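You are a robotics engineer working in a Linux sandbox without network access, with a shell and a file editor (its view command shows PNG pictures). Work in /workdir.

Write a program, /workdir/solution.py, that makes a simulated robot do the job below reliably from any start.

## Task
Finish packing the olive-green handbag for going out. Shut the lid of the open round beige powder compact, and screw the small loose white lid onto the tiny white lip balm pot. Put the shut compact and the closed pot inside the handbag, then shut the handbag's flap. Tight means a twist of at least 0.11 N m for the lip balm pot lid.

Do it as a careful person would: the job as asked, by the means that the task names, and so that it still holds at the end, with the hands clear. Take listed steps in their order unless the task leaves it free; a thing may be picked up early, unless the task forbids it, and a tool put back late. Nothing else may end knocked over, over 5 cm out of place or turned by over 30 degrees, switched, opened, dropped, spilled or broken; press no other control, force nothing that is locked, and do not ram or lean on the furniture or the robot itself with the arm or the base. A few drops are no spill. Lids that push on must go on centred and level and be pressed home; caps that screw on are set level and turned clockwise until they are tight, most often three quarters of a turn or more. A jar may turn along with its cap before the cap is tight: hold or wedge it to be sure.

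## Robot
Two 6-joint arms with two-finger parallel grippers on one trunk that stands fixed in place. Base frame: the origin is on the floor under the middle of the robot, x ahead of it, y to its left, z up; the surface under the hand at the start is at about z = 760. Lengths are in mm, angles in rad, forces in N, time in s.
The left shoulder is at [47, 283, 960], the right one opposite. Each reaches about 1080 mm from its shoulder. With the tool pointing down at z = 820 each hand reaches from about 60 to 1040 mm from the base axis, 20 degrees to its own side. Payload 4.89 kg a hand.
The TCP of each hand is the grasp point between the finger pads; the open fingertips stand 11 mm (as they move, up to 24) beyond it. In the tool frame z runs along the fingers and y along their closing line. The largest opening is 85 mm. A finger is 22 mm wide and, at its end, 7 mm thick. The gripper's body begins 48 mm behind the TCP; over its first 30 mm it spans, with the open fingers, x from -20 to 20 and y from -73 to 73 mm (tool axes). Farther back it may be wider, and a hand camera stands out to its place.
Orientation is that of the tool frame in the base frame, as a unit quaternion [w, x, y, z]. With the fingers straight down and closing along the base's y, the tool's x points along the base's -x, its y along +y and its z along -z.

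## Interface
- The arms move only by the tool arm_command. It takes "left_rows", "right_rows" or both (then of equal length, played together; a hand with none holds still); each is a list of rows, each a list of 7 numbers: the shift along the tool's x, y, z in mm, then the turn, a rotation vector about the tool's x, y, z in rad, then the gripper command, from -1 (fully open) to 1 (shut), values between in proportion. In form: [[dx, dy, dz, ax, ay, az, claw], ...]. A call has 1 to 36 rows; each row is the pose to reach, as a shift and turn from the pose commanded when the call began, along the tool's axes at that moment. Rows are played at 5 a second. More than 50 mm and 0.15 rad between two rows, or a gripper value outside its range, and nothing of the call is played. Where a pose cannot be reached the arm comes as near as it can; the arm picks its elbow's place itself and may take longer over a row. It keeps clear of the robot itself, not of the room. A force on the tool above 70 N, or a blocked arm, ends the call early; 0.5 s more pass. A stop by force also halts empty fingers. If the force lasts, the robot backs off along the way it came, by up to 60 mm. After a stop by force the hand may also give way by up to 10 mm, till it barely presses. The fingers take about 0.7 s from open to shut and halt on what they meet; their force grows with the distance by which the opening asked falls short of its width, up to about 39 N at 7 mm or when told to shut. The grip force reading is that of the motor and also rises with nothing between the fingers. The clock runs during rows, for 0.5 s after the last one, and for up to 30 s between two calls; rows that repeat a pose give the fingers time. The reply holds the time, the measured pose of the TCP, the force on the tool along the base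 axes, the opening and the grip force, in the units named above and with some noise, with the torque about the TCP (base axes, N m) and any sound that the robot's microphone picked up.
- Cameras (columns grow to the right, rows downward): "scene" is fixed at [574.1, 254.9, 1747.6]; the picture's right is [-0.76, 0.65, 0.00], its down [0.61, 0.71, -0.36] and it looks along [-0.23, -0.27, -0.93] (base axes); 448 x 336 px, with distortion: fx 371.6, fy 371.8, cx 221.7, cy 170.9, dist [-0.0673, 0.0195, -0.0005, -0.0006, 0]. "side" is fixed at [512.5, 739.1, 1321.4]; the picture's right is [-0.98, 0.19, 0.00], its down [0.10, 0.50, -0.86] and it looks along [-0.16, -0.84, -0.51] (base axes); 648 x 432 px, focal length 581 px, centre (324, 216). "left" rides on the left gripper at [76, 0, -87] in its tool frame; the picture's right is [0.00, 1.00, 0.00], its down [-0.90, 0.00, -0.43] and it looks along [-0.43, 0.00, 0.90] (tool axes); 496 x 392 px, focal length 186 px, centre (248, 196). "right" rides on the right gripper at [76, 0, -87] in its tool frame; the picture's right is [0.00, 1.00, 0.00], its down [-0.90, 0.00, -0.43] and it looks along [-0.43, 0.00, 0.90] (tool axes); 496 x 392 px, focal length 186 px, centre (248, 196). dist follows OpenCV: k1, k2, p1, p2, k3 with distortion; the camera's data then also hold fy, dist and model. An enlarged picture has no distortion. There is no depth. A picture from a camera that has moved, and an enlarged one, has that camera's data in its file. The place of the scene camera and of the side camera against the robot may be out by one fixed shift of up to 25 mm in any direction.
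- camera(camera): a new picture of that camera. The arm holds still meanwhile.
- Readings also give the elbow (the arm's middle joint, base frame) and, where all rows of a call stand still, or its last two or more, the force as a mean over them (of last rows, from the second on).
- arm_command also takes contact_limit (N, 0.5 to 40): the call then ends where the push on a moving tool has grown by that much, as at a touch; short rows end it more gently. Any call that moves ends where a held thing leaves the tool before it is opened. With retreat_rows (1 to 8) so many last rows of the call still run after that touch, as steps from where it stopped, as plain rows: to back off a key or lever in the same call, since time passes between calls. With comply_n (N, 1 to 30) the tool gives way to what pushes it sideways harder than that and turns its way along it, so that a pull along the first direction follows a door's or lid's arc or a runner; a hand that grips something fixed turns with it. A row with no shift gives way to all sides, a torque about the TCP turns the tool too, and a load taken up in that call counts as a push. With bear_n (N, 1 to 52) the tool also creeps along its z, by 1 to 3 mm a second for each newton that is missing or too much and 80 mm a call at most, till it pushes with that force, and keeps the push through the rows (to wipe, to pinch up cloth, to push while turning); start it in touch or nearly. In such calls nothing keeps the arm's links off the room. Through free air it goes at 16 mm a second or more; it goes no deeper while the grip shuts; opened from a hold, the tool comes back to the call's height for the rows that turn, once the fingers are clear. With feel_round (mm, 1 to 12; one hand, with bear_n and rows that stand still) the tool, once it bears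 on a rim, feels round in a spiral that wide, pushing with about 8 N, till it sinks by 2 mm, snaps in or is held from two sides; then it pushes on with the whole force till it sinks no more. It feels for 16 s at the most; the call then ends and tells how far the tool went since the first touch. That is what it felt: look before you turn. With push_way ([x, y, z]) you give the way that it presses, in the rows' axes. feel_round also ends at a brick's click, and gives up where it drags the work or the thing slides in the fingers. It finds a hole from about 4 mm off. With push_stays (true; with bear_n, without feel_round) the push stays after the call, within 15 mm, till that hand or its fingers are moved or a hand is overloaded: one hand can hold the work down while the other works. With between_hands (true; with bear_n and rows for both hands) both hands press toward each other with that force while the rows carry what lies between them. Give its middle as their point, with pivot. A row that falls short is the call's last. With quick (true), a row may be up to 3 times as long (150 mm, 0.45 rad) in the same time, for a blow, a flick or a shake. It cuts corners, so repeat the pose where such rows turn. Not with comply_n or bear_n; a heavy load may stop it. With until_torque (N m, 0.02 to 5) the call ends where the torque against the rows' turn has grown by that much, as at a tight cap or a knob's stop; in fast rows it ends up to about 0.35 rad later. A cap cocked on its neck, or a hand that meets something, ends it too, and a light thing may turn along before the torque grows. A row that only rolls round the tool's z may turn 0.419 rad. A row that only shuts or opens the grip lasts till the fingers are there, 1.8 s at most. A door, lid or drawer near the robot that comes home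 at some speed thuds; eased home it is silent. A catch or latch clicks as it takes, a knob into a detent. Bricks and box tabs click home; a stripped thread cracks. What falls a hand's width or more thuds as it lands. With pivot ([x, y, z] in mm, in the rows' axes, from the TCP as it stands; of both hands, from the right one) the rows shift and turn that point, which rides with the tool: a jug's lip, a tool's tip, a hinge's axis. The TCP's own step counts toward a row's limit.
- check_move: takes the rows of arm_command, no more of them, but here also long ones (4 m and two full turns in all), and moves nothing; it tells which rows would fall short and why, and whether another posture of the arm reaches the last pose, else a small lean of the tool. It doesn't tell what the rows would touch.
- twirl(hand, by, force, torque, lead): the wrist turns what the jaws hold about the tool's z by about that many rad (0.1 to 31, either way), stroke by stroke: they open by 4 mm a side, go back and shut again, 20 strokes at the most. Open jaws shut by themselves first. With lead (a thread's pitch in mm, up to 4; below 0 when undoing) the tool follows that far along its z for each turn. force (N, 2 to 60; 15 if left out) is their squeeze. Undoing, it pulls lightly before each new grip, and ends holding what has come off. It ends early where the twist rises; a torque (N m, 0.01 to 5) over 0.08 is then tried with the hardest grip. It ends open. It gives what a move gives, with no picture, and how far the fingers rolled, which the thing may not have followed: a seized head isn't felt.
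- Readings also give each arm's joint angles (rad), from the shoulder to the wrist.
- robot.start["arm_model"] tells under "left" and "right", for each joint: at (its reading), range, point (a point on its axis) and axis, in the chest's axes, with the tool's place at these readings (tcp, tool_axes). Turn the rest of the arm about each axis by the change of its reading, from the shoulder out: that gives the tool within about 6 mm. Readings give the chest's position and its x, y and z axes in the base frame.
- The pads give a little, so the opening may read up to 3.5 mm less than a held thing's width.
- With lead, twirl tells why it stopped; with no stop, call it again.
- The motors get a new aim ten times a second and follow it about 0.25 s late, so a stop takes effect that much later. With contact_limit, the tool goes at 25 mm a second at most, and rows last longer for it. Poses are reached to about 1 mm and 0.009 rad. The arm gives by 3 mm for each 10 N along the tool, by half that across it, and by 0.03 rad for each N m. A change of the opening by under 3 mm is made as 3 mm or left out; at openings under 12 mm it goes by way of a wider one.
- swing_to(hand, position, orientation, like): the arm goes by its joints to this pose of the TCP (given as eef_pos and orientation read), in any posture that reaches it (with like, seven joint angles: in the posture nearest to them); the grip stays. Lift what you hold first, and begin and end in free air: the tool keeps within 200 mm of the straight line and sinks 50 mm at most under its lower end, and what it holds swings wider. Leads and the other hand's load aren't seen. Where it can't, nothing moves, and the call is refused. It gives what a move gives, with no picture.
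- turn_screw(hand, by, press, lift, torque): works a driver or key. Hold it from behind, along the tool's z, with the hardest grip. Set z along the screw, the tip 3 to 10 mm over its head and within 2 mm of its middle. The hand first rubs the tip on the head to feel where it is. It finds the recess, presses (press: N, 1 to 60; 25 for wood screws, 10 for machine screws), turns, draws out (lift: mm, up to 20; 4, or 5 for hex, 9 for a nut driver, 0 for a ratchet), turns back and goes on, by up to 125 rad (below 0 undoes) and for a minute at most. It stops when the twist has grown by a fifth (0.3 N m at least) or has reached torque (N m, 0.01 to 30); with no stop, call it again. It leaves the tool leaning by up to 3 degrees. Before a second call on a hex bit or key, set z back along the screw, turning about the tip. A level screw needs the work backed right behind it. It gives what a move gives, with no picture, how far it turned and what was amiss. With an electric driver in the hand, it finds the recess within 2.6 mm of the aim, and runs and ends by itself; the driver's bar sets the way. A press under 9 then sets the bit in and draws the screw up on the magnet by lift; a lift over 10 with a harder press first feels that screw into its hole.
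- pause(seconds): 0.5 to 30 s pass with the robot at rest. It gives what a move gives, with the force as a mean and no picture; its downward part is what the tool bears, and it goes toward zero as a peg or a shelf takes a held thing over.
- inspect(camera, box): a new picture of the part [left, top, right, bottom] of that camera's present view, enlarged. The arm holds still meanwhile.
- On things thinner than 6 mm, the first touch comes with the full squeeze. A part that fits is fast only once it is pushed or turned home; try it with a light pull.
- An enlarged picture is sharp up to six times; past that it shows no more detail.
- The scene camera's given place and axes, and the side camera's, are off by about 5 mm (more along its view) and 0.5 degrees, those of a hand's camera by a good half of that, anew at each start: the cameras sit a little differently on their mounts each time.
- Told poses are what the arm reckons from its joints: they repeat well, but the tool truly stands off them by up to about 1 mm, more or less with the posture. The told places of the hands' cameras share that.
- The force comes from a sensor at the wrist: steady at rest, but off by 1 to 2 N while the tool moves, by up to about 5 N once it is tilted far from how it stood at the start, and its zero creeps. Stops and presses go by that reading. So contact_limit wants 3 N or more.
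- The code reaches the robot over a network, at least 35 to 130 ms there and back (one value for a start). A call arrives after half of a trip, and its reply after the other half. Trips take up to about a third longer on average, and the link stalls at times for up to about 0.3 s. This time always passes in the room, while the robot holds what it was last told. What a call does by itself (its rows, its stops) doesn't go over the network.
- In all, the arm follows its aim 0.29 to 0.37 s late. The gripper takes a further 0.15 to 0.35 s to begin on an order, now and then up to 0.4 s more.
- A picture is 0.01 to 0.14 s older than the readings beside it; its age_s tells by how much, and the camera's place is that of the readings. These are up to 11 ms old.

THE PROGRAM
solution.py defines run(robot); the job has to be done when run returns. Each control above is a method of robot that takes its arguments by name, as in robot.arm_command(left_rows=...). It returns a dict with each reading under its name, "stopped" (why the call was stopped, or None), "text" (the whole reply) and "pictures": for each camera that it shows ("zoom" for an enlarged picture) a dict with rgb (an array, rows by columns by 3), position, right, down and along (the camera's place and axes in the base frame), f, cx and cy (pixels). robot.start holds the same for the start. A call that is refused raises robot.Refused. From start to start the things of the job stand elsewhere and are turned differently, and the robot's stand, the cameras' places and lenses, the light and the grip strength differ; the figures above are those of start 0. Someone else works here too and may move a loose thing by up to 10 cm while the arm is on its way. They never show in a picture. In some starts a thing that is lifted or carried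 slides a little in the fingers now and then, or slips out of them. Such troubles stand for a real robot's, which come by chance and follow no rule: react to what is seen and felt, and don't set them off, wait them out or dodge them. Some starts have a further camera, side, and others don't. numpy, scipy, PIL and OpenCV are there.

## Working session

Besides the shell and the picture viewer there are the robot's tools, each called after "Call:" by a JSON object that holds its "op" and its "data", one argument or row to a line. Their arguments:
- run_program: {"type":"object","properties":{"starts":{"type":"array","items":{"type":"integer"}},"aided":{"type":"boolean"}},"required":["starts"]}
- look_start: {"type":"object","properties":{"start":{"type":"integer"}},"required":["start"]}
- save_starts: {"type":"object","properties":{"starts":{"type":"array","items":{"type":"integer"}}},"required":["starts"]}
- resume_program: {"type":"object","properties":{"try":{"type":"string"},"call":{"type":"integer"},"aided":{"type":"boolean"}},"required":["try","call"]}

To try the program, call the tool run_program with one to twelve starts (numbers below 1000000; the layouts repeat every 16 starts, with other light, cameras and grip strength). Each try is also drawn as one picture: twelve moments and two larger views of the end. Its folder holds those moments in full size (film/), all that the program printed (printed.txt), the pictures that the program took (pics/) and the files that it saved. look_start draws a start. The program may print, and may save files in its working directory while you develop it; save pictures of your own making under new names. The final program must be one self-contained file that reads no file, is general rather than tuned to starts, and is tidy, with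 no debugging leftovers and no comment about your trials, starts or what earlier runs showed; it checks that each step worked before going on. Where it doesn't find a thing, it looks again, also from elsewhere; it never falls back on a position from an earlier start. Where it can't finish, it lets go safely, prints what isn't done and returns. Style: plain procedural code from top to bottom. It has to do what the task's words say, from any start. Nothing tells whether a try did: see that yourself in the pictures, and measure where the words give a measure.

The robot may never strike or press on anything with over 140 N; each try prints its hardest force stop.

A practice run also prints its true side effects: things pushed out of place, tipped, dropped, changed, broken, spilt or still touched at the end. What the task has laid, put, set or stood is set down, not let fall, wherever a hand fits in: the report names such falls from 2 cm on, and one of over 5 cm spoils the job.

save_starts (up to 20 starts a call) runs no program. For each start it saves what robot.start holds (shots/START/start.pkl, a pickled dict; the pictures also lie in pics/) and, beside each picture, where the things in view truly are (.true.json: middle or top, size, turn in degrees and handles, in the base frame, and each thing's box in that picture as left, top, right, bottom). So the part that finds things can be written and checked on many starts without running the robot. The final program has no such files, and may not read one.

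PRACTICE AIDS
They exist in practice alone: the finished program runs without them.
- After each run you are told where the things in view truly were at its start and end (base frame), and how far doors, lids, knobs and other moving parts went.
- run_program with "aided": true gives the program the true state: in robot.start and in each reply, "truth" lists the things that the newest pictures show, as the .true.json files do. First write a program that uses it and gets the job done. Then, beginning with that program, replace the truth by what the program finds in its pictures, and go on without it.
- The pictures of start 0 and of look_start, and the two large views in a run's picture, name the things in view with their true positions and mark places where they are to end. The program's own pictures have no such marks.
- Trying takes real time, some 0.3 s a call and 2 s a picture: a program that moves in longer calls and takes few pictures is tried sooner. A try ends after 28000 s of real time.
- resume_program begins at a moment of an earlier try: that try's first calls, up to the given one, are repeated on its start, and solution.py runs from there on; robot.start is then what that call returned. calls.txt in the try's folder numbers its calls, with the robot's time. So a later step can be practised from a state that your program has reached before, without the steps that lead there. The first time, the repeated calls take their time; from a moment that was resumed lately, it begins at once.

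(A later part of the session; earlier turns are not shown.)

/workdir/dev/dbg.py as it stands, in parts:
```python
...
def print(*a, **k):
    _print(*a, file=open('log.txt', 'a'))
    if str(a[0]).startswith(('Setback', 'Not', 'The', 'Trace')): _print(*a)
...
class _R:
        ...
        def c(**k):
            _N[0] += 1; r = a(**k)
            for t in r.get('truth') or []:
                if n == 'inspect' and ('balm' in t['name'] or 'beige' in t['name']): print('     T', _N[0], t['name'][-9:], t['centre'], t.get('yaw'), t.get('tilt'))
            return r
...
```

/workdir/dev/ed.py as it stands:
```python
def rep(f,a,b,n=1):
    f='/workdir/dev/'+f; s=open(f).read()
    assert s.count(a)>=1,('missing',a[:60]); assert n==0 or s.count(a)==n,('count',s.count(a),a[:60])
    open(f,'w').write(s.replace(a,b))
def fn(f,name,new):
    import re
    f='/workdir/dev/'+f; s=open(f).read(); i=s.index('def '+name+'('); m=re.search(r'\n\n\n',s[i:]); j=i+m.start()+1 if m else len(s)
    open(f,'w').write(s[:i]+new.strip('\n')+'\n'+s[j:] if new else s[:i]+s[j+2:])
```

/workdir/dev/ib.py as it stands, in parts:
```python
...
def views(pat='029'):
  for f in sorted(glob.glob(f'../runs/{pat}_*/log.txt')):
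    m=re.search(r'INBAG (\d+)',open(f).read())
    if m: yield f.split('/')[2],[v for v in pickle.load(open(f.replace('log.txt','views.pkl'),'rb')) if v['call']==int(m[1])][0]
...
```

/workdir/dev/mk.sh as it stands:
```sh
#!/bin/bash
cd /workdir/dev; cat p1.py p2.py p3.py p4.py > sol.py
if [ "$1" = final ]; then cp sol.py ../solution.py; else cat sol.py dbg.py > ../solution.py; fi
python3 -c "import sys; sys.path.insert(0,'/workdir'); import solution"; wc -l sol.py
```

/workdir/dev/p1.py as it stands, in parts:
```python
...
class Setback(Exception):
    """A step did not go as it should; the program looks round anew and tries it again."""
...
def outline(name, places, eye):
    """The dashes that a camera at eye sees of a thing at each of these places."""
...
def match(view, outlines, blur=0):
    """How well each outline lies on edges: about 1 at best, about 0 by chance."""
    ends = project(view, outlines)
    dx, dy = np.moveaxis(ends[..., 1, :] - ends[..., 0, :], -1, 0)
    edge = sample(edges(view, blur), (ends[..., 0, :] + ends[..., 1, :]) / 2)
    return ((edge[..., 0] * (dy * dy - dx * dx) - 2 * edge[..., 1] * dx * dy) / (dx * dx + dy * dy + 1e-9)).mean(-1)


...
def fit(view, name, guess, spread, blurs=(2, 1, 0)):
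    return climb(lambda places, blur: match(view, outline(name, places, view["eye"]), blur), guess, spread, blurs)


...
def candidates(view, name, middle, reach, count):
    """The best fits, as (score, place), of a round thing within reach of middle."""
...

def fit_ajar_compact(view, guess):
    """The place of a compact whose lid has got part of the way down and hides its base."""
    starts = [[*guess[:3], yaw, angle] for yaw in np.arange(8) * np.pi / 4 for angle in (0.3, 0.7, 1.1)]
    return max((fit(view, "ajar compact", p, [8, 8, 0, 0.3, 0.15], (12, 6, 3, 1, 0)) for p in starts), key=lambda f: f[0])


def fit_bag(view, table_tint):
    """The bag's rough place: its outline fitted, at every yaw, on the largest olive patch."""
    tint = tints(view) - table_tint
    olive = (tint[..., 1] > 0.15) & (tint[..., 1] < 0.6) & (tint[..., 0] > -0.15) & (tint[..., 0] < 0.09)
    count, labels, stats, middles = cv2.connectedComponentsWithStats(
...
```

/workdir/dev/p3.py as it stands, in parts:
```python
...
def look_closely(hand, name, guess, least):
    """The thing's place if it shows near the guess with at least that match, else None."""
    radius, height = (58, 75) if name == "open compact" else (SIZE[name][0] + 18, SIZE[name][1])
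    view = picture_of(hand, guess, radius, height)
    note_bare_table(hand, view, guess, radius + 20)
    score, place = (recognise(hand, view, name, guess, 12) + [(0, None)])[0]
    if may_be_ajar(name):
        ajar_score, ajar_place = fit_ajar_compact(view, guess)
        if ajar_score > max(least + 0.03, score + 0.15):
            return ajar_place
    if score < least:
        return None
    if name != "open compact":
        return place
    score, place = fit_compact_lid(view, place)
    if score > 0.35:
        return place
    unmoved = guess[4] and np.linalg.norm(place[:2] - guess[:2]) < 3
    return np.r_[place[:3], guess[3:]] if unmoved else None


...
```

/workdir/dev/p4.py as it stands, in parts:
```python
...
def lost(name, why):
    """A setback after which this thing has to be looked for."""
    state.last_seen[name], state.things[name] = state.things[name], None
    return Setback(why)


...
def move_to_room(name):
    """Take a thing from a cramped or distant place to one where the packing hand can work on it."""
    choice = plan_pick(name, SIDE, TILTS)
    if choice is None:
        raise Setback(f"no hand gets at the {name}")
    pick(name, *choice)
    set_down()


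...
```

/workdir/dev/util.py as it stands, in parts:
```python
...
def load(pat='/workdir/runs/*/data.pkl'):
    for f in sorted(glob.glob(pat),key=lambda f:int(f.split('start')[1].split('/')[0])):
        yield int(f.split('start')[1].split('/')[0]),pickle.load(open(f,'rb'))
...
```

View /workdir/dev/v.png

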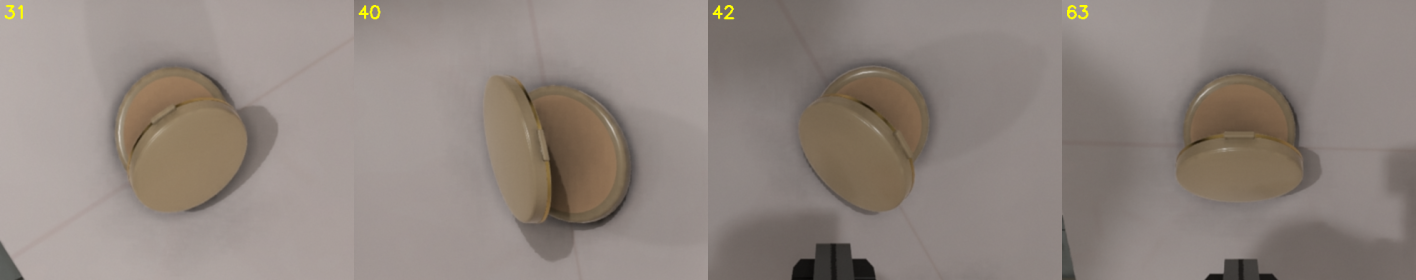

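```bash
cd /workdir/dev; python3 - <<'E'
from ed import *
fn('p1.py','fit_ajar_compact','''
def fit_ajar_compact(view, guess):
    """The place of a compact whose lid has got part of the way down and hides its base."""
    span, fits = np.arange(-15, 16, 2.5), []
    for angle in np.arange(0.1, 1.25, 0.08):
        places = np.array(np.meshgrid(guess[0] + span, guess[1] + span, guess[2], np.arange(48) * np.pi / 24, angle)).reshape(5, -1).T
        peak = places[match(view, outline("ajar compact", places, None)[:, ::3], 4).argmax()]
        fits.append(fit(view, "ajar compact", peak, [1.2, 1.2, 0, 0.07, 0.04]))
    return max(fits, key=lambda f: f[0])
''')
rep('p3.py','max(least + 0.03, score + 0.15)','max(1.17 * least, score + 0.05)')
E
./mk.sh; cat > t.py <<'E'
import pickle, glob, time, numpy as np, sol as S
np.set_printoptions(precision=2,suppress=True)
def one(n,v,t=0):
    s,p=S.fit_ajar_compact(v,v['middle'])
    r=max(c[0] for c in S.candidates(v,'open compact',v['middle'],12,4))
    return '%s/%d %.2f %.2f a%d t%d'%(n,v['call'],s,r,np.degrees(p[4]),t)
t0=time.time()
for run,t in ('036_start65',48),('035_start68',9),('032_start75',100),('029_start51',100),('029_start62',100):
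    print(' | '.join(one(run[-2:],v,t) for v in pickle.load(open('/workdir/runs/%s/views.pkl'%run,'rb')) if v['radius']==58 and (t==100 or v['call']>26)), time.time()-t0)
print(' | '.join(one(n,v,np.degrees(t[4])) for n,v,t in pickle.load(open('aj.pkl','rb')) if v['radius']==58))
E
python3 t.py
```

```text
1142 sol.py
65/31 0.69 0.36 a47 t48 | 65/32 0.70 0.38 a47 t48 | 65/40 0.60 0.42 a47 t48 | 65/42 0.62 0.32 a47 t48 | 65/50 0.72 0.28 a47 t48 | 65/51 0.71 0.30 a47 t48 | 65/52 0.70 0.36 a47 t48 | 65/53 0.70 0.37 a47 t48 | 65/61 0.60 0.35 a48 t48 | 65/63 0.62 0.29 a48 t48 | 65/71 0.70 0.28 a47 t48 | 65/72 0.72 0.36 a47 t48 | 65/80 0.56 0.46 a47 t48 | 65/81 0.58 0.45 a47 t48 | 65/82 0.57 0.47 a47 t48 | 65/83 0.56 0.47 a47 t48 | 65/84 0.58 0.46 a47 t48 | 65/94 0.41 0.26 a65 t48 | 65/95 0.40 0.25 a65 t48 | 65/100 0.34 0.18 a63 t48 21.733530521392822
68/31 0.70 0.24 a5 t9 | 68/33 0.41 0.21 a1 t9 | 68/39 0.71 0.23 a6 t9 | 68/41 0.43 0.19 a3 t9 | 68/47 0.69 0.24 a6 t9 | 68/49 0.42 0.18 a17 t9 | 68/57 0.69 0.26 a4 t9 | 68/59 0.38 0.19 a32 t9 | 68/65 0.68 0.24 a6 t9 | 68/67 0.44 0.19 a11 t9 | 68/74 0.68 0.26 a7 t9 | 68/77 0.47 0.20 a9 t9 | 68/83 0.69 0.25 a4 t9 | 68/85 0.42 0.21 a11 t9 36.42157816886902
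75/21 0.50 0.68 a57 t100 | 75/23 0.35 0.37 a-4 t100 | 75/33 0.38 0.38 a-4 t100 | 75/36 0.54 0.73 a-3 t100 40.45918297767639
51/19 0.49 0.57 a-2 t100 | 51/24 0.61 0.76 a4 t100 42.478904485702515
62/14 0.57 0.77 a-1 t100 | 62/24 0.39 0.60 a22 t100 | 62/34 0.34 0.55 a2 t100 | 62/38 0.45 0.68 a8 t100 46.5368115901947
68/29 0.68 0.58 a78 t78 | 68/31 0.50 0.64 a21 t78 | 68/36 0.67 0.40 a59 t58 | 68/38 0.62 0.38 a59 t58 | 68/43 0.61 0.28 a40 t38 | 68/45 0.59 0.30 a39 t38 | 68/50 0.54 0.27 a24 t22 | 68/52 0.55 0.28 a23 t22 | 68/57 0.61 0.22 a14 t9 | 68/60 0.57 0.23 a7 t9 | 71/29 0.67 0.73 a77 t78 | 71/31 0.53 0.65 a8 t78 | 71/36 0.77 0.42 a57 t58 | 71/38 0.68 0.44 a57 t58 | 71/43 0.68 0.32 a37 t38 | 71/45 0.71 0.31 a37 t38 | 71/50 0.65 0.27 a20 t22 | 71/52 0.60 0.27 a21 t22 | 71/57 0.62 0.30 a8 t9 | 71/60 0.55 0.28 a6 t9 | 73/29 0.51 0.54 a17 t78 | 73/31 0.52 0.67 a21 t78 | 73/36 0.69 0.39 a59 t58 | 73/38 0.62 0.43 a59 t58 | 73/43 0.65 0.31 a38 t38 | 73/45 0.61 0.32 a38 t38 | 73/50 0.51 0.25 a5 t22 | 73/52 0.56 0.28 a20 t22 | 73/57 0.61 0.24 a12 t9 | 73/60 0.55 0.24 a6 t9 | 69/35 0.64 0.29 a47 t46 | 69/36 0.65 0.29 a47 t46
```

```bash
cd /workdir/dev; python3 - <<'E'
from ed import *
rep('p1.py','np.arange(0.1, 1.25, 0.08)','np.arange(0.1, 1.85, 0.08)')
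rep('p4.py','raise Setback(f"no hand gets at the {name}")','raise lost(name, f"no hand gets at the {name}")')
E
./mk.sh
```

```text
1142 sol.py
```

Call:
{"op": "run_program", "data": {
  "starts": [76,77,78,79,80,81,82,83,84,85,87,88]
}}

```text
start 76: the program ran to its end; ended at 242 s after 100 calls; force stops 0; side effects: none; picture: runs/037_start76/film.png
truly, at the start (base frame, mm): beige compact lid middle [302.0, -179.0, 804.0], turned to 100.1 degrees (shut 0.0, open 120.0); lip balm pot middle [362.0, 85.0, 771.0], turned -149.0 degrees; olive handbag top [648.0, 182.0, 766.0], turned 97.0 degrees; powder compact middle [329.0, -213.0, 766.0], turned 39.0 degrees; olive handbag flap middle [546.0, 169.0, 950.0], turned to 150.0 degrees (shut 0.0, open 150.0); olive handbag middle [648.0, 182.0, 830.0], turned 97.0 degrees; makeup brush middle [570.0, -440.0, 776.0], turned 94.0 degrees; nude eyeshadow palette lid middle [660.0, -190.0, 771.0], turned to -0.0 degrees (shut 0.0, open 120.0); nude eyeshadow palette middle [660.0, -190.0, 764.0], turned -98.0 degrees; makeup brush middle [635.0, -440.0, 776.0], turned 87.0 degrees
truly, at the end (base frame, mm): beige compact lid middle [639.0, 212.0, 784.0], turned to -0.0 degrees (shut 0.0, open 120.0); lip balm pot middle [641.0, 147.0, 777.0], turned 141.0 degrees; powder compact middle [639.0, 212.0, 772.0], turned 84.0 degrees; olive handbag flap middle [670.0, 185.0, 889.0], turned to -0.0 degrees (shut 0.0, open 150.0)
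truly, parts that move: beige compact lid turns from 0 (shut) to 120 (open) degrees: 100.1 at the start, -0 to 100.1 on the way, -0 at the end; olive handbag flap turns from 0 (shut) to 150 (open) degrees: 150 at the start, -0 to 150 on the way, -0 at the end; nude eyeshadow palette lid turns from 0 (shut) to 120 (open) degrees: -0 at the start, -0 to -0 on the way, -0 at the end; desk fan vanes turns from 0 (shut) to 180 (open) degrees: -0 at the start, -0 to -0 on the way, -0 at the end; water spray bottle trigger turns from 0 (shut) to 20 (open) degrees: -0 at the start, -0 to -0 on the way, -0 at the end; binder clip lever turns from 0 (shut) to 41 (open) degrees: -0 at the start, -0 to -0 on the way, -0 at the end; pink compact lid turns from 0 (shut) to 120 (open) degrees: -0 at the start, -0 to -0 on the way, -0 at the end; rose eyeshadow palette lid turns from 0 (shut) to 120 (open) degrees: -0 at the start, -0 to -0 on the way, -0 at the end
The handbag is packed and shut.

start 77: the program ran to its end; ended at 260 s after 105 calls; force stops 0; side effects: none; picture: runs/037_start77/film.png
truly, at the start (base frame, mm): beige compact lid middle [529.0, -331.0, 804.0], turned to 100.1 degrees (shut 0.0, open 120.0); lip balm pot middle [455.0, -76.0, 771.0], turned 177.0 degrees; olive handbag top [669.0, 167.0, 766.0], turned -176.0 degrees; powder compact middle [500.0, -298.0, 766.0], turned -139.0 degrees; olive handbag flap middle [675.0, 65.0, 951.0], turned to 150.0 degrees (shut 0.0, open 150.0); makeup brush middle [620.0, -440.0, 776.0], turned 94.0 degrees
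truly, at the end (base frame, mm): beige compact lid middle [630.0, 168.0, 783.0], turned to -0.0 degrees (shut 0.0, open 120.0); lip balm pot middle [700.0, 174.0, 777.0], turned 111.0 degrees; olive handbag top [669.0, 167.0, 766.0], turned -177.0 degrees; powder compact middle [630.0, 168.0, 772.0], turned -123.0 degrees; olive handbag flap middle [668.0, 189.0, 888.0], turned to -0.0 degrees (shut 0.0, open 150.0)
truly, parts that move: beige compact lid turns from 0 (shut) to 120 (open) degrees: 100.1 at the start, -0 to 100.1 on the way, -0 at the end; olive handbag flap turns from 0 (shut) to 150 (open) degrees: 150 at the start, -0 to 150 on the way, -0 at the end; desk fan vanes turns from 0 (shut) to 180 (open) degrees: -0 at the start, -0 to -0 on the way, -0 at the end; nude eyeshadow palette lid turns from 0 (shut) to 120 (open) degrees: -0 at the start, -0 to -0 on the way, -0 at the end; pink compact lid turns from 0 (shut) to 120 (open) degrees: -0 at the start, -0 to -0 on the way, -0 at the end; binder clip lever turns from 0 (shut) to 41 (open) degrees: -0 at the start, -0 to -0 on the way, -0 at the end; rose eyeshadow palette lid turns from 0 (shut) to 120 (open) degrees: -0 at the start, -0 to -0 on the way, -0 at the end; kitchen scale tare button slides from 0 (shut) to 2 (open) mm: -0 at the start, -0 to -0 on the way, -0 at the end
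Setback: the fingers did not get the shut compact
The handbag is packed and shut.

start 78: the program ran to its end; ended at 278 s after 112 calls; force stops 0; side effects: none; picture: runs/037_start78/film.png
truly, at the start (base frame, mm): beige compact lid middle [494.0, 37.0, 804.0], turned to 100.1 degrees (shut 0.0, open 120.0); lip balm pot middle [489.0, -256.0, 771.0], turned 156.0 degrees; powder compact middle [503.0, -6.0, 766.0], turned 12.0 degrees; olive handbag flap middle [560.0, 14.0, 951.0], turned to 150.0 degrees (shut 0.0, open 150.0); index card middle [665.0, 390.0, 760.0], turned -180.0 degrees; kitchen scale tare button middle [624.0, 505.0, 779.0], slid to -0.0 (shut 0.0, open 2.0); olive handbag middle [568.0, 116.0, 830.0], turned 176.0 degrees
truly, at the end (base frame, mm): beige compact lid middle [532.0, 121.0, 783.0], turned to -0.0 degrees (shut 0.0, open 120.0); lip balm pot middle [607.0, 117.0, 777.0], turned 80.0 degrees; olive handbag top [568.0, 116.0, 766.0], turned 175.0 degrees; powder compact middle [532.0, 121.0, 772.0], turned 58.0 degrees; olive handbag flap middle [570.0, 138.0, 888.0], turned to -0.0 degrees (shut 0.0, open 150.0)
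truly, parts that move: beige compact lid turns from 0 (shut) to 120 (open) degrees: 100.1 at the start, -0 to 100.2 on the way, -0 at the end; olive handbag flap turns from 0 (shut) to 150 (open) degrees: 150 at the start, -0 to 150 on the way, -0 at the end; kitchen scale tare button slides from 0 (shut) to 2 (open) mm: -0 at the start, -0 to -0 on the way, -0 at the end; nude eyeshadow palette lid turns from 0 (shut) to 120 (open) degrees: -0 at the start, -0 to -0 on the way, -0 at the end; binder clip lever turns from 0 (shut) to 41 (open) degrees: -0 at the start, -0 to -0 on the way, -0 at the end; rose eyeshadow palette lid turns from 0 (shut) to 120 (open) degrees: -0 at the start, -0 to -0 on the way, -0 at the end; pink compact lid turns from 0 (shut) to 120 (open) degrees: -0 at the start, -0 to -0 on the way, -0 at the end
The handbag is packed and shut.

start 79: the program ran to its end; ended at 375 s after 147 calls; force stops 0; side effects: none; picture: runs/037_start79/film.png
truly, at the start (base frame, mm): beige compact lid middle [459.0, -130.0, 804.0], turned to 100.1 degrees (shut 0.0, open 120.0); lip balm pot middle [371.0, -93.0, 771.0], turned 21.0 degrees; olive handbag top [360.0, 59.0, 766.0], turned 175.0 degrees; powder compact middle [493.0, -103.0, 766.0], turned 129.0 degrees; olive handbag flap middle [352.0, -43.0, 951.0], turned to 150.0 degrees (shut 0.0, open 150.0); olive handbag middle [360.0, 59.0, 830.0], turned 175.0 degrees
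truly, at the end (base frame, mm): beige compact lid middle [392.0, 54.0, 783.0], turned to -0.0 degrees (shut 0.0, open 120.0); lip balm pot middle [331.0, 83.0, 777.0], turned -7.0 degrees; olive handbag top [360.0, 59.0, 766.0], turned 175.0 degrees; powder compact middle [392.0, 54.0, 772.0], turned 166.0 degrees; olive handbag flap middle [362.0, 81.0, 888.0], turned to -0.0 degrees (shut 0.0, open 150.0)
truly, parts that move: beige compact lid turns from 0 (shut) to 120 (open) degrees: 100.1 at the start, -0 to 100.2 on the way, -0 at the end; olive handbag flap turns from 0 (shut) to 150 (open) degrees: 150 at the start, -0 to 150 on the way, -0 at the end; nude eyeshadow palette lid turns from 0 (shut) to 120 (open) degrees: -0 at the start, -0 to -0 on the way, -0 at the end; binder clip lever turns from 0 (shut) to 41 (open) degrees: -0 at the start, -0 to -0 on the way, -0 at the end; rose eyeshadow palette lid turns from 0 (shut) to 120 (open) degrees: -0 at the start, -0 to -0 on the way, -0 at the end; pink compact lid turns from 0 (shut) to 120 (open) degrees: -0 at the start, -0 to -0 on the way, -0 at the end; kitchen scale tare button slides from 0 (shut) to 2 (open) mm: -0 at the start, -0 to -0 on the way, -0 at the end
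The handbag is packed and shut.

start 80: the program ran to its end; ended at 224 s after 88 calls; force stops 0; side effects: none; picture: runs/037_start80/film.png
truly, at the start (base frame, mm): beige compact lid middle [436.0, -206.0, 804.0], turned to 100.1 degrees (shut 0.0, open 120.0); lip balm pot middle [312.0, -124.0, 771.0], turned 81.0 degrees; olive handbag top [573.0, 171.0, 766.0], turned -162.0 degrees; powder compact middle [407.0, -174.0, 766.0], turned -138.0 degrees; olive handbag flap middle [605.0, 74.0, 951.0], turned to 150.0 degrees (shut 0.0, open 150.0); olive handbag middle [573.0, 171.0, 830.0], turned -162.0 degrees; index card middle [615.0, 390.0, 760.0], turned -180.0 degrees
truly, at the end (base frame, mm): beige compact lid middle [545.0, 161.0, 783.0], turned to -0.0 degrees (shut 0.0, open 120.0); lip balm pot middle [600.0, 201.0, 777.0], turned 30.0 degrees; olive handbag top [573.0, 171.0, 766.0], turned -162.0 degrees; powder compact middle [545.0, 161.0, 772.0], turned -129.0 degrees; olive handbag flap middle [566.0, 192.0, 888.0], turned to -0.0 degrees (shut 0.0, open 150.0)
truly, parts that move: beige compact lid turns from 0 (shut) to 120 (open) degrees: 100.1 at the start, -0 to 100.1 on the way, -0 at the end; olive handbag flap turns from 0 (shut) to 150 (open) degrees: 150 at the start, -0 to 150 on the way, -0 at the end; nude eyeshadow palette lid turns from 0 (shut) to 120 (open) degrees: -0 at the start, -0 to -0 on the way, -0 at the end; pink compact lid turns from 0 (shut) to 120 (open) degrees: -0 at the start, -0 to -0 on the way, -0 at the end; binder clip lever turns from 0 (shut) to 41 (open) degrees: -0 at the start, -0 to -0 on the way, -0 at the end; rose eyeshadow palette lid turns from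 0 (shut) to 120 (open) degrees: -0 at the start, -0 to -0 on the way, -0 at the end; kitchen scale tare button slides from 0 (shut) to 2 (open) mm: -0 at the start, -0 to -0 on the way, -0 at the end
The handbag is packed and shut.

start 81: the program ran to its end; ended at 249 s after 100 calls; force stops 0; side effects: none; picture: runs/037_start81/film.png
truly, at the start (base frame, mm): beige compact lid middle [405.0, -445.0, 804.0], turned to 100.1 degrees (shut 0.0, open 120.0); lip balm pot middle [350.0, -224.0, 771.0], turned -94.0 degrees; olive handbag top [490.0, 107.0, 766.0], turned 145.0 degrees; powder compact middle [403.0, -401.0, 766.0], turned -178.0 degrees; olive handbag flap middle [432.0, 23.0, 951.0], turned to 150.0 degrees (shut 0.0, open 150.0); makeup brush middle [570.0, -490.0, 776.0], turned 94.0 degrees; olive handbag middle [490.0, 107.0, 830.0], turned 145.0 degrees; makeup brush middle [635.0, -490.0, 776.0], turned 87.0 degrees; soft handbag middle [631.0, -750.0, 823.0]
truly, at the end (base frame, mm): beige compact lid middle [461.0, 124.0, 783.0], turned to -0.0 degrees (shut 0.0, open 120.0); lip balm pot middle [521.0, 99.0, 777.0], turned -157.0 degrees; olive handbag top [490.0, 107.0, 766.0], turned 145.0 degrees; powder compact middle [461.0, 124.0, 772.0], turned -173.0 degrees; olive handbag flap middle [502.0, 125.0, 888.0], turned to -0.0 degrees (shut 0.0, open 150.0)
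truly, parts that move: beige compact lid turns from 0 (shut) to 120 (open) degrees: 100.1 at the start, -0 to 100.1 on the way, -0 at the end; olive handbag flap turns from 0 (shut) to 150 (open) degrees: 150 at the start, -0 to 150 on the way, -0 at the end; pink compact lid turns from 0 (shut) to 120 (open) degrees: -0 at the start, -0 to -0 on the way, -0 at the end; nude eyeshadow palette lid turns from 0 (shut) to 120 (open) degrees: -0 at the start, -0 to -0 on the way, -0 at the end; binder clip lever turns from 0 (shut) to 41 (open) degrees: -0 at the start, -0 to -0 on the way, -0 at the end; rose eyeshadow palette lid turns from 0 (shut) to 120 (open) degrees: -0 at the start, -0 to -0 on the way, -0 at the end
The handbag is packed and shut.

start 82: the program ran to its end; ended at 266 s after 112 calls; force stops 0; side effects: none; picture: runs/037_start82/film.png
truly, at the start (base frame, mm): beige compact lid middle [443.0, -60.0, 804.0], turned to 100.1 degrees (shut 0.0, open 120.0); lip balm pot middle [457.0, -308.0, 771.0], turned 14.0 degrees; olive handbag top [556.0, 161.0, 766.0], turned 126.0 degrees; powder compact middle [413.0, -92.0, 766.0], turned -43.0 degrees; olive handbag flap middle [473.0, 101.0, 951.0], turned to 150.0 degrees (shut 0.0, open 150.0); olive handbag middle [556.0, 161.0, 830.0], turned 126.0 degrees; makeup brush middle [570.0, -390.0, 776.0], turned 94.0 degrees; makeup brush middle [635.0, -390.0, 776.0], turned 87.0 degrees
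truly, at the end (base frame, mm): beige compact lid middle [577.0, 139.0, 783.0], turned to -0.0 degrees (shut 0.0, open 120.0); lip balm pot middle [533.0, 189.0, 777.0], turned -33.0 degrees; olive handbag top [556.0, 161.0, 766.0], turned 126.0 degrees; powder compact middle [577.0, 139.0, 772.0], turned -10.0 degrees; olive handbag flap middle [574.0, 174.0, 888.0], turned to -0.0 degrees (shut 0.0, open 150.0)
truly, parts that move: beige compact lid turns from 0 (shut) to 120 (open) degrees: 100.1 at the start, -0 to 100.3 on the way, -0 at the end; olive handbag flap turns from 0 (shut) to 150 (open) degrees: 150 at the start, -0 to 150 on the way, -0 at the end; nude eyeshadow palette lid turns from 0 (shut) to 120 (open) degrees: -0 at the start, -0 to -0 on the way, -0 at the end; binder clip lever turns from 0 (shut) to 41 (open) degrees: -0 at the start, -0 to -0 on the way, -0 at the end; rose eyeshadow palette lid turns from 0 (shut) to 120 (open) degrees: -0 at the start, -0 to -0 on the way, -0 at the end; pink compact lid turns from 0 (shut) to 120 (open) degrees: -0 at the start, -0 to -0 on the way, -0 at the end; kitchen scale tare button slides from 0 (shut) to 2 (open) mm: -0 at the start, -0 to -0 on the way, -0 at the end
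The handbag is packed and shut.

start 83: the program ran to its end; ended at 274 s after 116 calls; force stops 0; side effects: none; picture: runs/037_start83/film.png
truly, at the start (base frame, mm): beige compact lid middle [558.0, -12.0, 804.0], turned to 100.1 degrees (shut 0.0, open 120.0); lip balm pot middle [366.0, -104.0, 771.0], turned -2.0 degrees; olive handbag top [441.0, 173.0, 766.0], turned -97.0 degrees; powder compact middle [596.0, 10.0, 766.0], turned 120.0 degrees; olive handbag flap middle [542.0, 160.0, 951.0], turned to 150.0 degrees (shut 0.0, open 150.0); olive handbag middle [441.0, 173.0, 830.0], turned -97.0 degrees
truly, at the end (base frame, mm): beige compact lid middle [437.0, 204.0, 783.0], turned to -0.0 degrees (shut 0.0, open 120.0); lip balm pot middle [430.0, 137.0, 777.0], turned -90.0 degrees; olive handbag top [441.0, 173.0, 766.0], turned -98.0 degrees; powder compact middle [437.0, 204.0, 772.0], turned 114.0 degrees; olive handbag flap middle [419.0, 176.0, 888.0], turned to -0.0 degrees (shut 0.0, open 150.0)
truly, parts that move: beige compact lid turns from 0 (shut) to 120 (open) degrees: 100.1 at the start, -0 to 100.2 on the way, -0 at the end; olive handbag flap turns from 0 (shut) to 150 (open) degrees: 150 at the start, -0 to 150 on the way, -0 at the end; nude eyeshadow palette lid turns from 0 (shut) to 120 (open) degrees: -0 at the start, -0 to -0 on the way, -0 at the end; binder clip lever turns from 0 (shut) to 41 (open) degrees: -0 at the start, -0 to -0 on the way, -0 at the end; rose eyeshadow palette lid turns from 0 (shut) to 120 (open) degrees: -0 at the start, -0 to -0 on the way, -0 at the end; kitchen scale tare button slides from 0 (shut) to 2 (open) mm: -0 at the start, -0 to -0 on the way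, -0 at the end
Setback: the fingers did not get the shut compact
The handbag is packed and shut.

start 84: the program ran to its end; ended at 211 s after 87 calls; force stops 0; side effects: none; picture: runs/037_start84/film.png
truly, at the start (base frame, mm): beige compact lid middle [479.0, -153.0, 804.0], turned to 100.1 degrees (shut 0.0, open 120.0); lip balm pot middle [428.0, -88.0, 771.0], turned -3.0 degrees; olive handbag top [569.0, 96.0, 766.0], turned 51.0 degrees; powder compact middle [467.0, -195.0, 766.0], turned -15.0 degrees; olive handbag flap middle [490.0, 161.0, 951.0], turned to 150.0 degrees (shut 0.0, open 150.0); makeup brush middle [520.0, -440.0, 776.0], turned 94.0 degrees; makeup brush middle [585.0, -440.0, 776.0], turned 87.0 degrees; thin bangle middle [645.0, -295.0, 762.0], turned 120.0 degrees; nude eyeshadow palette lid middle [610.0, -190.0, 771.0], turned to -0.0 degrees (shut 0.0, open 120.0); pink compact lid middle [690.0, -385.0, 777.0], turned to -0.0 degrees (shut 0.0, open 120.0); nude eyeshadow palette middle [610.0, -190.0, 764.0], turned -98.0 degrees; lipstick cap middle [777.0, -343.0, 814.0], turned -90.0 degrees; powder compact middle [690.0, -385.0, 766.0], turned -95.0 degrees; lipstick cap middle [785.0, -301.0, 814.0], turned -90.0 degrees
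truly, at the end (base frame, mm): beige compact lid middle [554.0, 66.0, 783.0], turned to -0.0 degrees (shut 0.0, open 120.0); lip balm pot middle [610.0, 103.0, 777.0], turned -83.0 degrees; powder compact middle [554.0, 66.0, 772.0], turned 23.0 degrees; olive handbag flap middle [586.0, 82.0, 888.0], turned to -0.0 degrees (shut 0.0, open 150.0)
truly, parts that move: beige compact lid turns from 0 (shut) to 120 (open) degrees: 100.1 at the start, -0 to 100.1 on the way, -0 at the end; olive handbag flap turns from 0 (shut) to 150 (open) degrees: 150 at the start, -0 to 150 on the way, -0 at the end; nude eyeshadow palette lid turns from 0 (shut) to 120 (open) degrees: -0 at the start, -0 to -0 on the way, -0 at the end; pink compact lid turns from 0 (shut) to 120 (open) degrees: -0 at the start, -0 to -0 on the way, -0 at the end; binder clip lever turns from 0 (shut) to 41 (open) degrees: -0 at the start, -0 to -0 on the way, -0 at the end; rose eyeshadow palette lid turns from 0 (shut) to 120 (open) degrees: -0 at the start, -0 to -0 on the way, -0 at the end; kitchen scale tare button slides from 0 (shut) to 2 (open) mm: -0 at the start, -0 to -0 on the way, -0 at the end
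The handbag is packed and shut.

start 85: the program ran to its end; ended at 343 s after 149 calls; force stops 0; side effects: none; picture: runs/037_start85/film.png
truly, at the start (base frame, mm): beige compact lid middle [528.0, -153.0, 804.0], turned to 100.1 degrees (shut 0.0, open 120.0); lip balm pot middle [324.0, -108.0, 771.0], turned -91.0 degrees; olive handbag top [593.0, 214.0, 766.0], turned -155.0 degrees; powder compact middle [489.0, -173.0, 766.0], turned -63.0 degrees; olive handbag flap middle [637.0, 121.0, 950.0], turned to 150.0 degrees (shut 0.0, open 150.0); olive handbag middle [593.0, 214.0, 830.0], turned -155.0 degrees; nude eyeshadow palette lid middle [660.0, -190.0, 771.0], turned to -0.0 degrees (shut 0.0, open 120.0); nude eyeshadow palette middle [660.0, -190.0, 764.0], turned -98.0 degrees; highlighter box middle [640.0, -80.0, 764.0], turned -48.0 degrees; index card middle [615.0, 340.0, 760.0], turned -180.0 degrees; thin bangle middle [695.0, -295.0, 762.0], turned 120.0 degrees; makeup brush middle [570.0, -440.0, 776.0], turned 94.0 degrees
truly, at the end (base frame, mm): beige compact lid middle [557.0, 208.0, 784.0], turned to -0.0 degrees (shut 0.0, open 120.0); lip balm pot middle [623.0, 226.0, 777.0], turned -161.0 degrees; olive handbag top [592.0, 215.0, 766.0], turned -155.0 degrees; powder compact middle [557.0, 208.0, 772.0], turned -18.0 degrees; olive handbag flap middle [583.0, 235.0, 889.0], turned to -0.0 degrees (shut 0.0, open 150.0)
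truly, parts that move: beige compact lid turns from 0 (shut) to 120 (open) degrees: 100.1 at the start, -0 to 100.1 on the way, -0 at the end; olive handbag flap turns from 0 (shut) to 150 (open) degrees: 150 at the start, -0 to 150 on the way, -0 at the end; nude eyeshadow palette lid turns from 0 (shut) to 120 (open) degrees: -0 at the start, -0 to -0 on the way, -0 at the end; desk fan vanes turns from 0 (shut) to 180 (open) degrees: -0 at the start, -0 to -0 on the way, -0 at the end; binder clip lever turns from 0 (shut) to 41 (open) degrees: -0 at the start, -0 to -0 on the way, -0 at the end; rose eyeshadow palette lid turns from 0 (shut) to 120 (open) degrees: -0 at the start, -0 to -0 on the way, -0 at the end; pink compact lid turns from 0 (shut) to 120 (open) degrees: -0 at the start, -0 to -0 on the way, -0 at the end; kitchen scale tare button slides from 0 (shut) to 2 (open) mm: -0 at the start, -0 to -0 on the way, -0 at the end
Setback: the shut compact slipped out of the fingers
Setback: the fingers did not get the shut compact
Setback: the shut compact slipped out of the fingers
The handbag is packed and shut.

start 87: the program ran to its end; ended at 274 s after 112 calls; force stops 0; side effects: none; picture: runs/037_start87/film.png
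truly, at the start (base frame, mm): beige compact lid middle [504.0, -79.0, 804.0], turned to 100.1 degrees (shut 0.0, open 120.0); lip balm pot middle [295.0, -69.0, 771.0], turned 98.0 degrees; olive handbag top [372.0, 334.0, 766.0], turned 32.0 degrees; powder compact middle [525.0, -41.0, 766.0], turned 151.0 degrees; olive handbag flap middle [318.0, 421.0, 951.0], turned to 150.0 degrees (shut 0.0, open 150.0); desk fan vanes middle [929.0, 530.0, 1025.0], turned to -0.0 degrees (shut 0.0, open 180.0); kitchen scale tare button middle [574.0, 505.0, 779.0], slid to -0.0 (shut 0.0, open 2.0); lip balm pot lid middle [360.0, 10.0, 765.0], turned 90.0 degrees; index card middle [615.0, 390.0, 760.0], turned -180.0 degrees; kitchen scale middle [660.0, 560.0, 769.0], turned -90.0 degrees; olive handbag middle [372.0, 334.0, 830.0], turned 32.0 degrees; highlighter box middle [640.0, -30.0, 764.0], turned -48.0 degrees
truly, at the end (base frame, mm): beige compact lid middle [345.0, 315.0, 783.0], turned to -0.0 degrees (shut 0.0, open 120.0); lip balm pot middle [402.0, 343.0, 777.0], turned 29.0 degrees; olive handbag top [372.0, 334.0, 766.0], turned 32.0 degrees; powder compact middle [345.0, 315.0, 772.0], turned -180.0 degrees; olive handbag flap middle [384.0, 316.0, 888.0], turned to -0.0 degrees (shut 0.0, open 150.0)
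truly, parts that move: beige compact lid turns from 0 (shut) to 120 (open) degrees: 100.1 at the start, -0 to 100.1 on the way, -0 at the end; olive handbag flap turns from 0 (shut) to 150 (open) degrees: 150 at the start, -0 to 150 on the way, -0 at the end; desk fan vanes turns from 0 (shut) to 180 (open) degrees: -0 at the start, -0 to -0 on the way, -0 at the end; kitchen scale tare button slides from 0 (shut) to 2 (open) mm: -0 at the start, -0 to -0 on the way, -0 at the end; nude eyeshadow palette lid turns from 0 (shut) to 120 (open) degrees: -0 at the start, -0 to -0 on the way, -0 at the end; binder clip lever turns from 0 (shut) to 41 (open) degrees: -0 at the start, -0 to -0 on the way, -0 at the end; rose eyeshadow palette lid turns from 0 (shut) to 120 (open) degrees: -0 at the start, -0 to -0 on the way, -0 at the end
Setback: the pot is not where it was
The handbag is packed and shut.

start 88: the program ran to its end; ended at 262 s after 111 calls; force stops 0; side effects: none; picture: runs/037_start88/film.png
truly, at the start (base frame, mm): beige compact lid middle [578.0, -121.0, 804.0], turned to 100.1 degrees (shut 0.0, open 120.0); lip balm pot middle [644.0, -204.0, 771.0], turned -82.0 degrees; olive handbag top [437.0, 118.0, 766.0], turned -79.0 degrees; powder compact middle [587.0, -78.0, 766.0], turned 168.0 degrees; olive handbag flap middle [537.0, 138.0, 951.0], turned to 150.0 degrees (shut 0.0, open 150.0); olive handbag middle [437.0, 118.0, 830.0], turned -79.0 degrees; makeup brush middle [620.0, -440.0, 776.0], turned 94.0 degrees
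truly, at the end (base frame, mm): beige compact lid middle [428.0, 146.0, 783.0], turned to -0.0 degrees (shut 0.0, open 120.0); lip balm pot middle [440.0, 82.0, 777.0], turned -155.0 degrees; olive handbag top [437.0, 118.0, 766.0], turned -79.0 degrees; powder compact middle [428.0, 146.0, 772.0], turned 124.0 degrees; olive handbag flap middle [416.0, 114.0, 888.0], turned to -0.0 degrees (shut 0.0, open 150.0)
truly, parts that move: beige compact lid turns from 0 (shut) to 120 (open) degrees: 100.1 at the start, -0 to 100.1 on the way, -0 at the end; olive handbag flap turns from 0 (shut) to 150 (open) degrees: 150 at the start, -0 to 150 on the way, -0 at the end; nude eyeshadow palette lid turns from 0 (shut) to 120 (open) degrees: -0 at the start, -0 to -0 on the way, -0 at the end; binder clip lever turns from 0 (shut) to 41 (open) degrees: -0 at the start, -0 to -0 on the way, -0 at the end; rose eyeshadow palette lid turns from 0 (shut) to 120 (open) degrees: -0 at the start, -0 to -0 on the way, -0 at the end; pink compact lid turns from 0 (shut) to 120 (open) degrees: -0 at the start, -0 to -0 on the way, -0 at the end; kitchen scale tare button slides from 0 (shut) to 2 (open) mm: -0 at the start, -0 to -0 on the way, -0 at the end
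The handbag is packed and shut.
```

```bash
cd /workdir/dev; for r in 77 83 85; do echo == $r; grep -B5 -A12 "did not get" ../runs/037_start$r/log.txt | sed -E "s/ +/ /g" | grep -v bag | cut -c1-140; done; for d in ../runs/037_*; do echo -n "${d: -2}: "; grep "'bear_n': 4[48]" $d/log.txt | sed -E "s/.*\(\[ *([-0-9. ]+)\].*F (\[.*\]) Mz ([-0-9.]+) o [0-9.]+ (stopped in row [0-9]+)?.*/\2 Mz \3 \4;/" | tr '\n' ' '; echo; done
```

```text
== 77
#59 t125 l 6 {'contact_limit': 8} ([ 500. -297.7 782.9] R(yaw-83 tilt0)) F [0.3, 0.1, -0.1] Mz 0.0 o 85.0 
#60 t126 l 1 ([ 500.6 -296.8 783.1] R(yaw-83 tilt0)) F [0.5, 0.4, 0.3] Mz 0.01 o 85.0 
#61 t129 l 3 ([ 500.4 -297.1 783.7] R(yaw-83 tilt0)) F [-0.2, 0.2, 1.1] Mz 0.02 o 0.0 
#62 t132 l 3 ([ 500. -297.7 783. ] R(yaw-83 tilt0)) F [0.5, 0.4, 0.1] Mz 0.03 o 85.0 
#63 t133 l 3 ([ 500.4 -297. 853.2] R(yaw-83 tilt0)) F [0.1, 0.4, -0.4] Mz -0.02 o 85.0 
Setback: the fingers did not get the shut compact
#64 t138 l 15 ([ 627.9 92.8 1198.6] R(yaw-89 tilt0)) F [0.0, 0.0, -0.1] Mz -0.02 o 85.0 
#67 t140 l 3 ([ 669.4 91.2 1199.3] R(yaw-90 tilt0)) F [-0.1, 0.3, 0.2] Mz 0.0 o 85.0 
 rec shut compact ((0.27 [593.3 155.5 766. 0. 0. ]))
#69 t146 l 23 ([ 340.3 620.6 1230.2] R(yaw58 tilt0)) F [0.3, 0.0, 0.3] Mz 0.01 o 85.0 
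#70 t150 r 12 ([ 576.5 -297.4 1199.7] R(yaw0 tilt0)) F [0.1, -0.7, 0.0] Mz 0.01 o 85.0 
 rec shut compact ((0.81 [ 591.1 -303.3 760. 0. 0. ]))
 look_closely (right shut compact [ 591.5 -303.3 760. 0. 0. ] 0.45) -> [ 591.1 -303.3 760. 0. 0. ] 0.1s
 plan_packing (load[ 0. 0. 23.] 1) -> (-20.63 left 1 ([637.3 164.9 952.8] R(yaw-83 tilt6)) ([636.2 170.7 806. ] R(yaw-83 tilt6))) 1.0s
 plan_pick (shut compact (left) (0) 1.30) -> (left R(yaw-102 tilt0)) 0.2s
#73 t155 r 12 ([ 340.7 -621. 1231.2] R(yaw-58 tilt0)) F [0.4, -0.1, -0.3] Mz 0.0 o 85.0 
== 83
#70 t146 r 6 {'contact_limit': 8} ([ 469.4 -110.2 783.8] R(yaw-35 tilt0)) F [-0.2, 0.4, 0.4] Mz 0.0 o 85.1 
#71 t147 r 1 ([ 470.6 -110.1 782.8] R(yaw-35 tilt0)) F [0.0, 0.4, 0.1] Mz -0.01 o 85.1 
#72 t150 r 3 ([ 470.6 -110. 783.6] R(yaw-35 tilt0)) F [0.5, 1.0, 2.4] Mz 0.01 o 0.0 
#73 t152 r 3 ([ 470.3 -110.5 782.8] R(yaw-35 tilt0)) F [-0.4, 0.5, 0.4] Mz 0.01 o 84.7 
#74 t154 r 3 ([ 469.5 -109.5 853.6] R(yaw-35 tilt0)) F [-0.5, 0.2, -0.6] Mz 0.0 o 84.7 
Setback: the fingers did not get the shut compact
#75 t159 r 18 ([ 337.3 -619.7 1228.4] R(yaw-58 tilt0)) F [0.1, 0.5, -0.2] Mz 0.0 o 84.7 
#76 t163 l 14 ([ 477.9 172.6 1199.1] R(yaw0 tilt0)) F [0.2, 0.3, 0.1] Mz 0.01 o 85.1 
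#79 t165 l 3 ([ 518.3 173. 1200.5] R(yaw0 tilt0)) F [-0.1, -0.3, 0.0] Mz 0.02 o 85.1 
 rec shut compact ((0.24 [441.8 251. 766. 0. 0. ]))
#81 t168 l 9 ([ 535.1 -72.3 1199.2] R(yaw29 tilt0)) F [0.1, 0.4, 0.1] Mz -0.02 o 85.1 
 rec shut compact ((0.85 [456. -46.9 760. 0. 0. ]))
 look_closely (left shut compact [456.1 -46.9 760. 0. 0. ] 0.45) -> [456. -46.9 760. 0. 0. ] 0.1s
 plan_packing (load[ 0. 0. 23.] -1) -> (-20.65 right -1 ([447.8 199.4 952.9] R(yaw-10 tilt6)) ([440.6 204.2 806. ] R(yaw-10 tilt6))) 1.0s
 plan_pick (shut compact (right) (0) 1.04) -> (right R(yaw-5 tilt0)) 0.0s
#84 t175 l 19 ([ 338.8 620. 1231.2] R(yaw58 tilt0)) F [0.1, 0.0, 0.0] Mz 0.01 o 85.1 
== 85
#76 t161 l 6 {'contact_limit': 8} ([ 492.1 -173.2 782.4] R(yaw-100 tilt0)) F [-1.3, -0.5, 1.0] Mz 0.03 o 85.2 
#77 t162 l 1 ([ 492.1 -173.2 782.5] R(yaw-100 tilt0)) F [-1.3, -0.5, 1.1] Mz 0.03 o 85.2 
#78 t165 l 3 ([ 491.7 -173.7 783.7] R(yaw-100 tilt0)) F [-1.8, 0.7, 3.1] Mz 0.0 o 0.0 
#79 t167 l 3 ([ 492. -173.6 783.5] R(yaw-100 tilt0)) F [-0.4, -0.2, 0.4] Mz 0.01 o 85.2 
#80 t169 l 3 ([ 492. -173.2 853. ] R(yaw-100 tilt0)) F [-0.6, 0.0, -0.3] Mz 0.0 o 85.2 
Setback: the fingers did not get the shut compact
#81 t173 l 14 ([ 515. 147.9 1200. ] R(yaw-119 tilt0)) F [-0.1, -0.4, 0.1] Mz 0.01 o 85.2 
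#84 t176 l 8 ([ 528.7 175.7 1200.4] R(yaw-149 tilt0)) F [-0.7, 0.2, 0.8] Mz -0.01 o 85.2 
 rec shut compact ((0.22 [519. 178.6 766. 0. 0. ]))
#86 t184 l 31 ([ 340.7 621.1 1230.6] R(yaw58 tilt0)) F [-0.2, -0.3, 0.4] Mz 0.01 o 85.2 
#87 t188 r 15 ([ 558.4 -135.7 1200.6] R(yaw30 tilt0)) F [0.1, -0.1, -0.5] Mz -0.01 o 85.2 
 rec shut compact ((0.80 [526.2 -92.4 760. 0. 0. ]))
 look_closely (right shut compact [526.3 -92. 760. 0. 0. ] 0.45) -> [526.2 -92.4 760. 0. 0. ] 0.1s
 plan_packing (load[ 0. 0. 23.] 1) -> (-21.20 left 1 ([569.8 204.7 952.7] R(yaw-59 tilt8)) ([560.4 201.1 807.5] R(yaw-59 tilt8))) 1.1s
 plan_pick (shut compact (left) (0) 0.94) -> None 0.1s
 plan_pick (shut compact view range(-50, 51, 10)) -> (left R(yaw-48 tilt20)) 0.2s
76: [-3.1, 1.7, 43.3] Mz 0.01 ; [0.0, 1.2, 4.5] Mz -0.01 stopped in row 10; 
77: [-2.1, 0.7, 44.5] Mz 0.02 ; [0.4, 0.7, 4.3] Mz -0.01 stopped in row 11; 
78: [0.9, -0.1, 42.9] Mz 0.01 ; [0.6, 1.1, 4.6] Mz -0.02 stopped in row 11; 
79: [-0.6, 3.0, 44.0] Mz 0.0 ; [0.6, 0.8, 5.7] Mz -0.01 stopped in row 11; 
80: [-0.5, 1.1, 44.7] Mz 0.0 ; [-0.4, 1.1, 3.7] Mz 0.0 stopped in row 10; 
81: [-1.0, 1.9, 43.4] Mz 0.02 ; [1.3, -1.8, 2.9] Mz -0.05 stopped in row 11; 
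82: [-1.1, 0.2, 43.4] Mz 0.0 ; [-0.4, 0.9, 4.2] Mz -0.01 stopped in row 10; 
83: [-1.2, -0.5, 44.1] Mz 0.0 ; [-1.3, 0.6, 6.2] Mz -0.02 stopped in row 10; 
84: [-1.7, -1.6, 45.0] Mz 0.02 ; [-0.7, -1.0, 5.6] Mz 0.0 stopped in row 10; 
85: [-0.4, 2.0, 42.8] Mz 0.02 ; [0.6, 0.2, 4.1] Mz 0.0 stopped in row 10; 
87: [0.0, -0.9, 44.6] Mz 0.02 ; [-0.3, -0.8, 4.5] Mz 0.01 stopped in row 10; 
88: [-1.3, 0.4, 45.4] Mz 0.01 ; [-1.6, 0.4, 6.2] Mz -0.02 stopped in row 11; 
```

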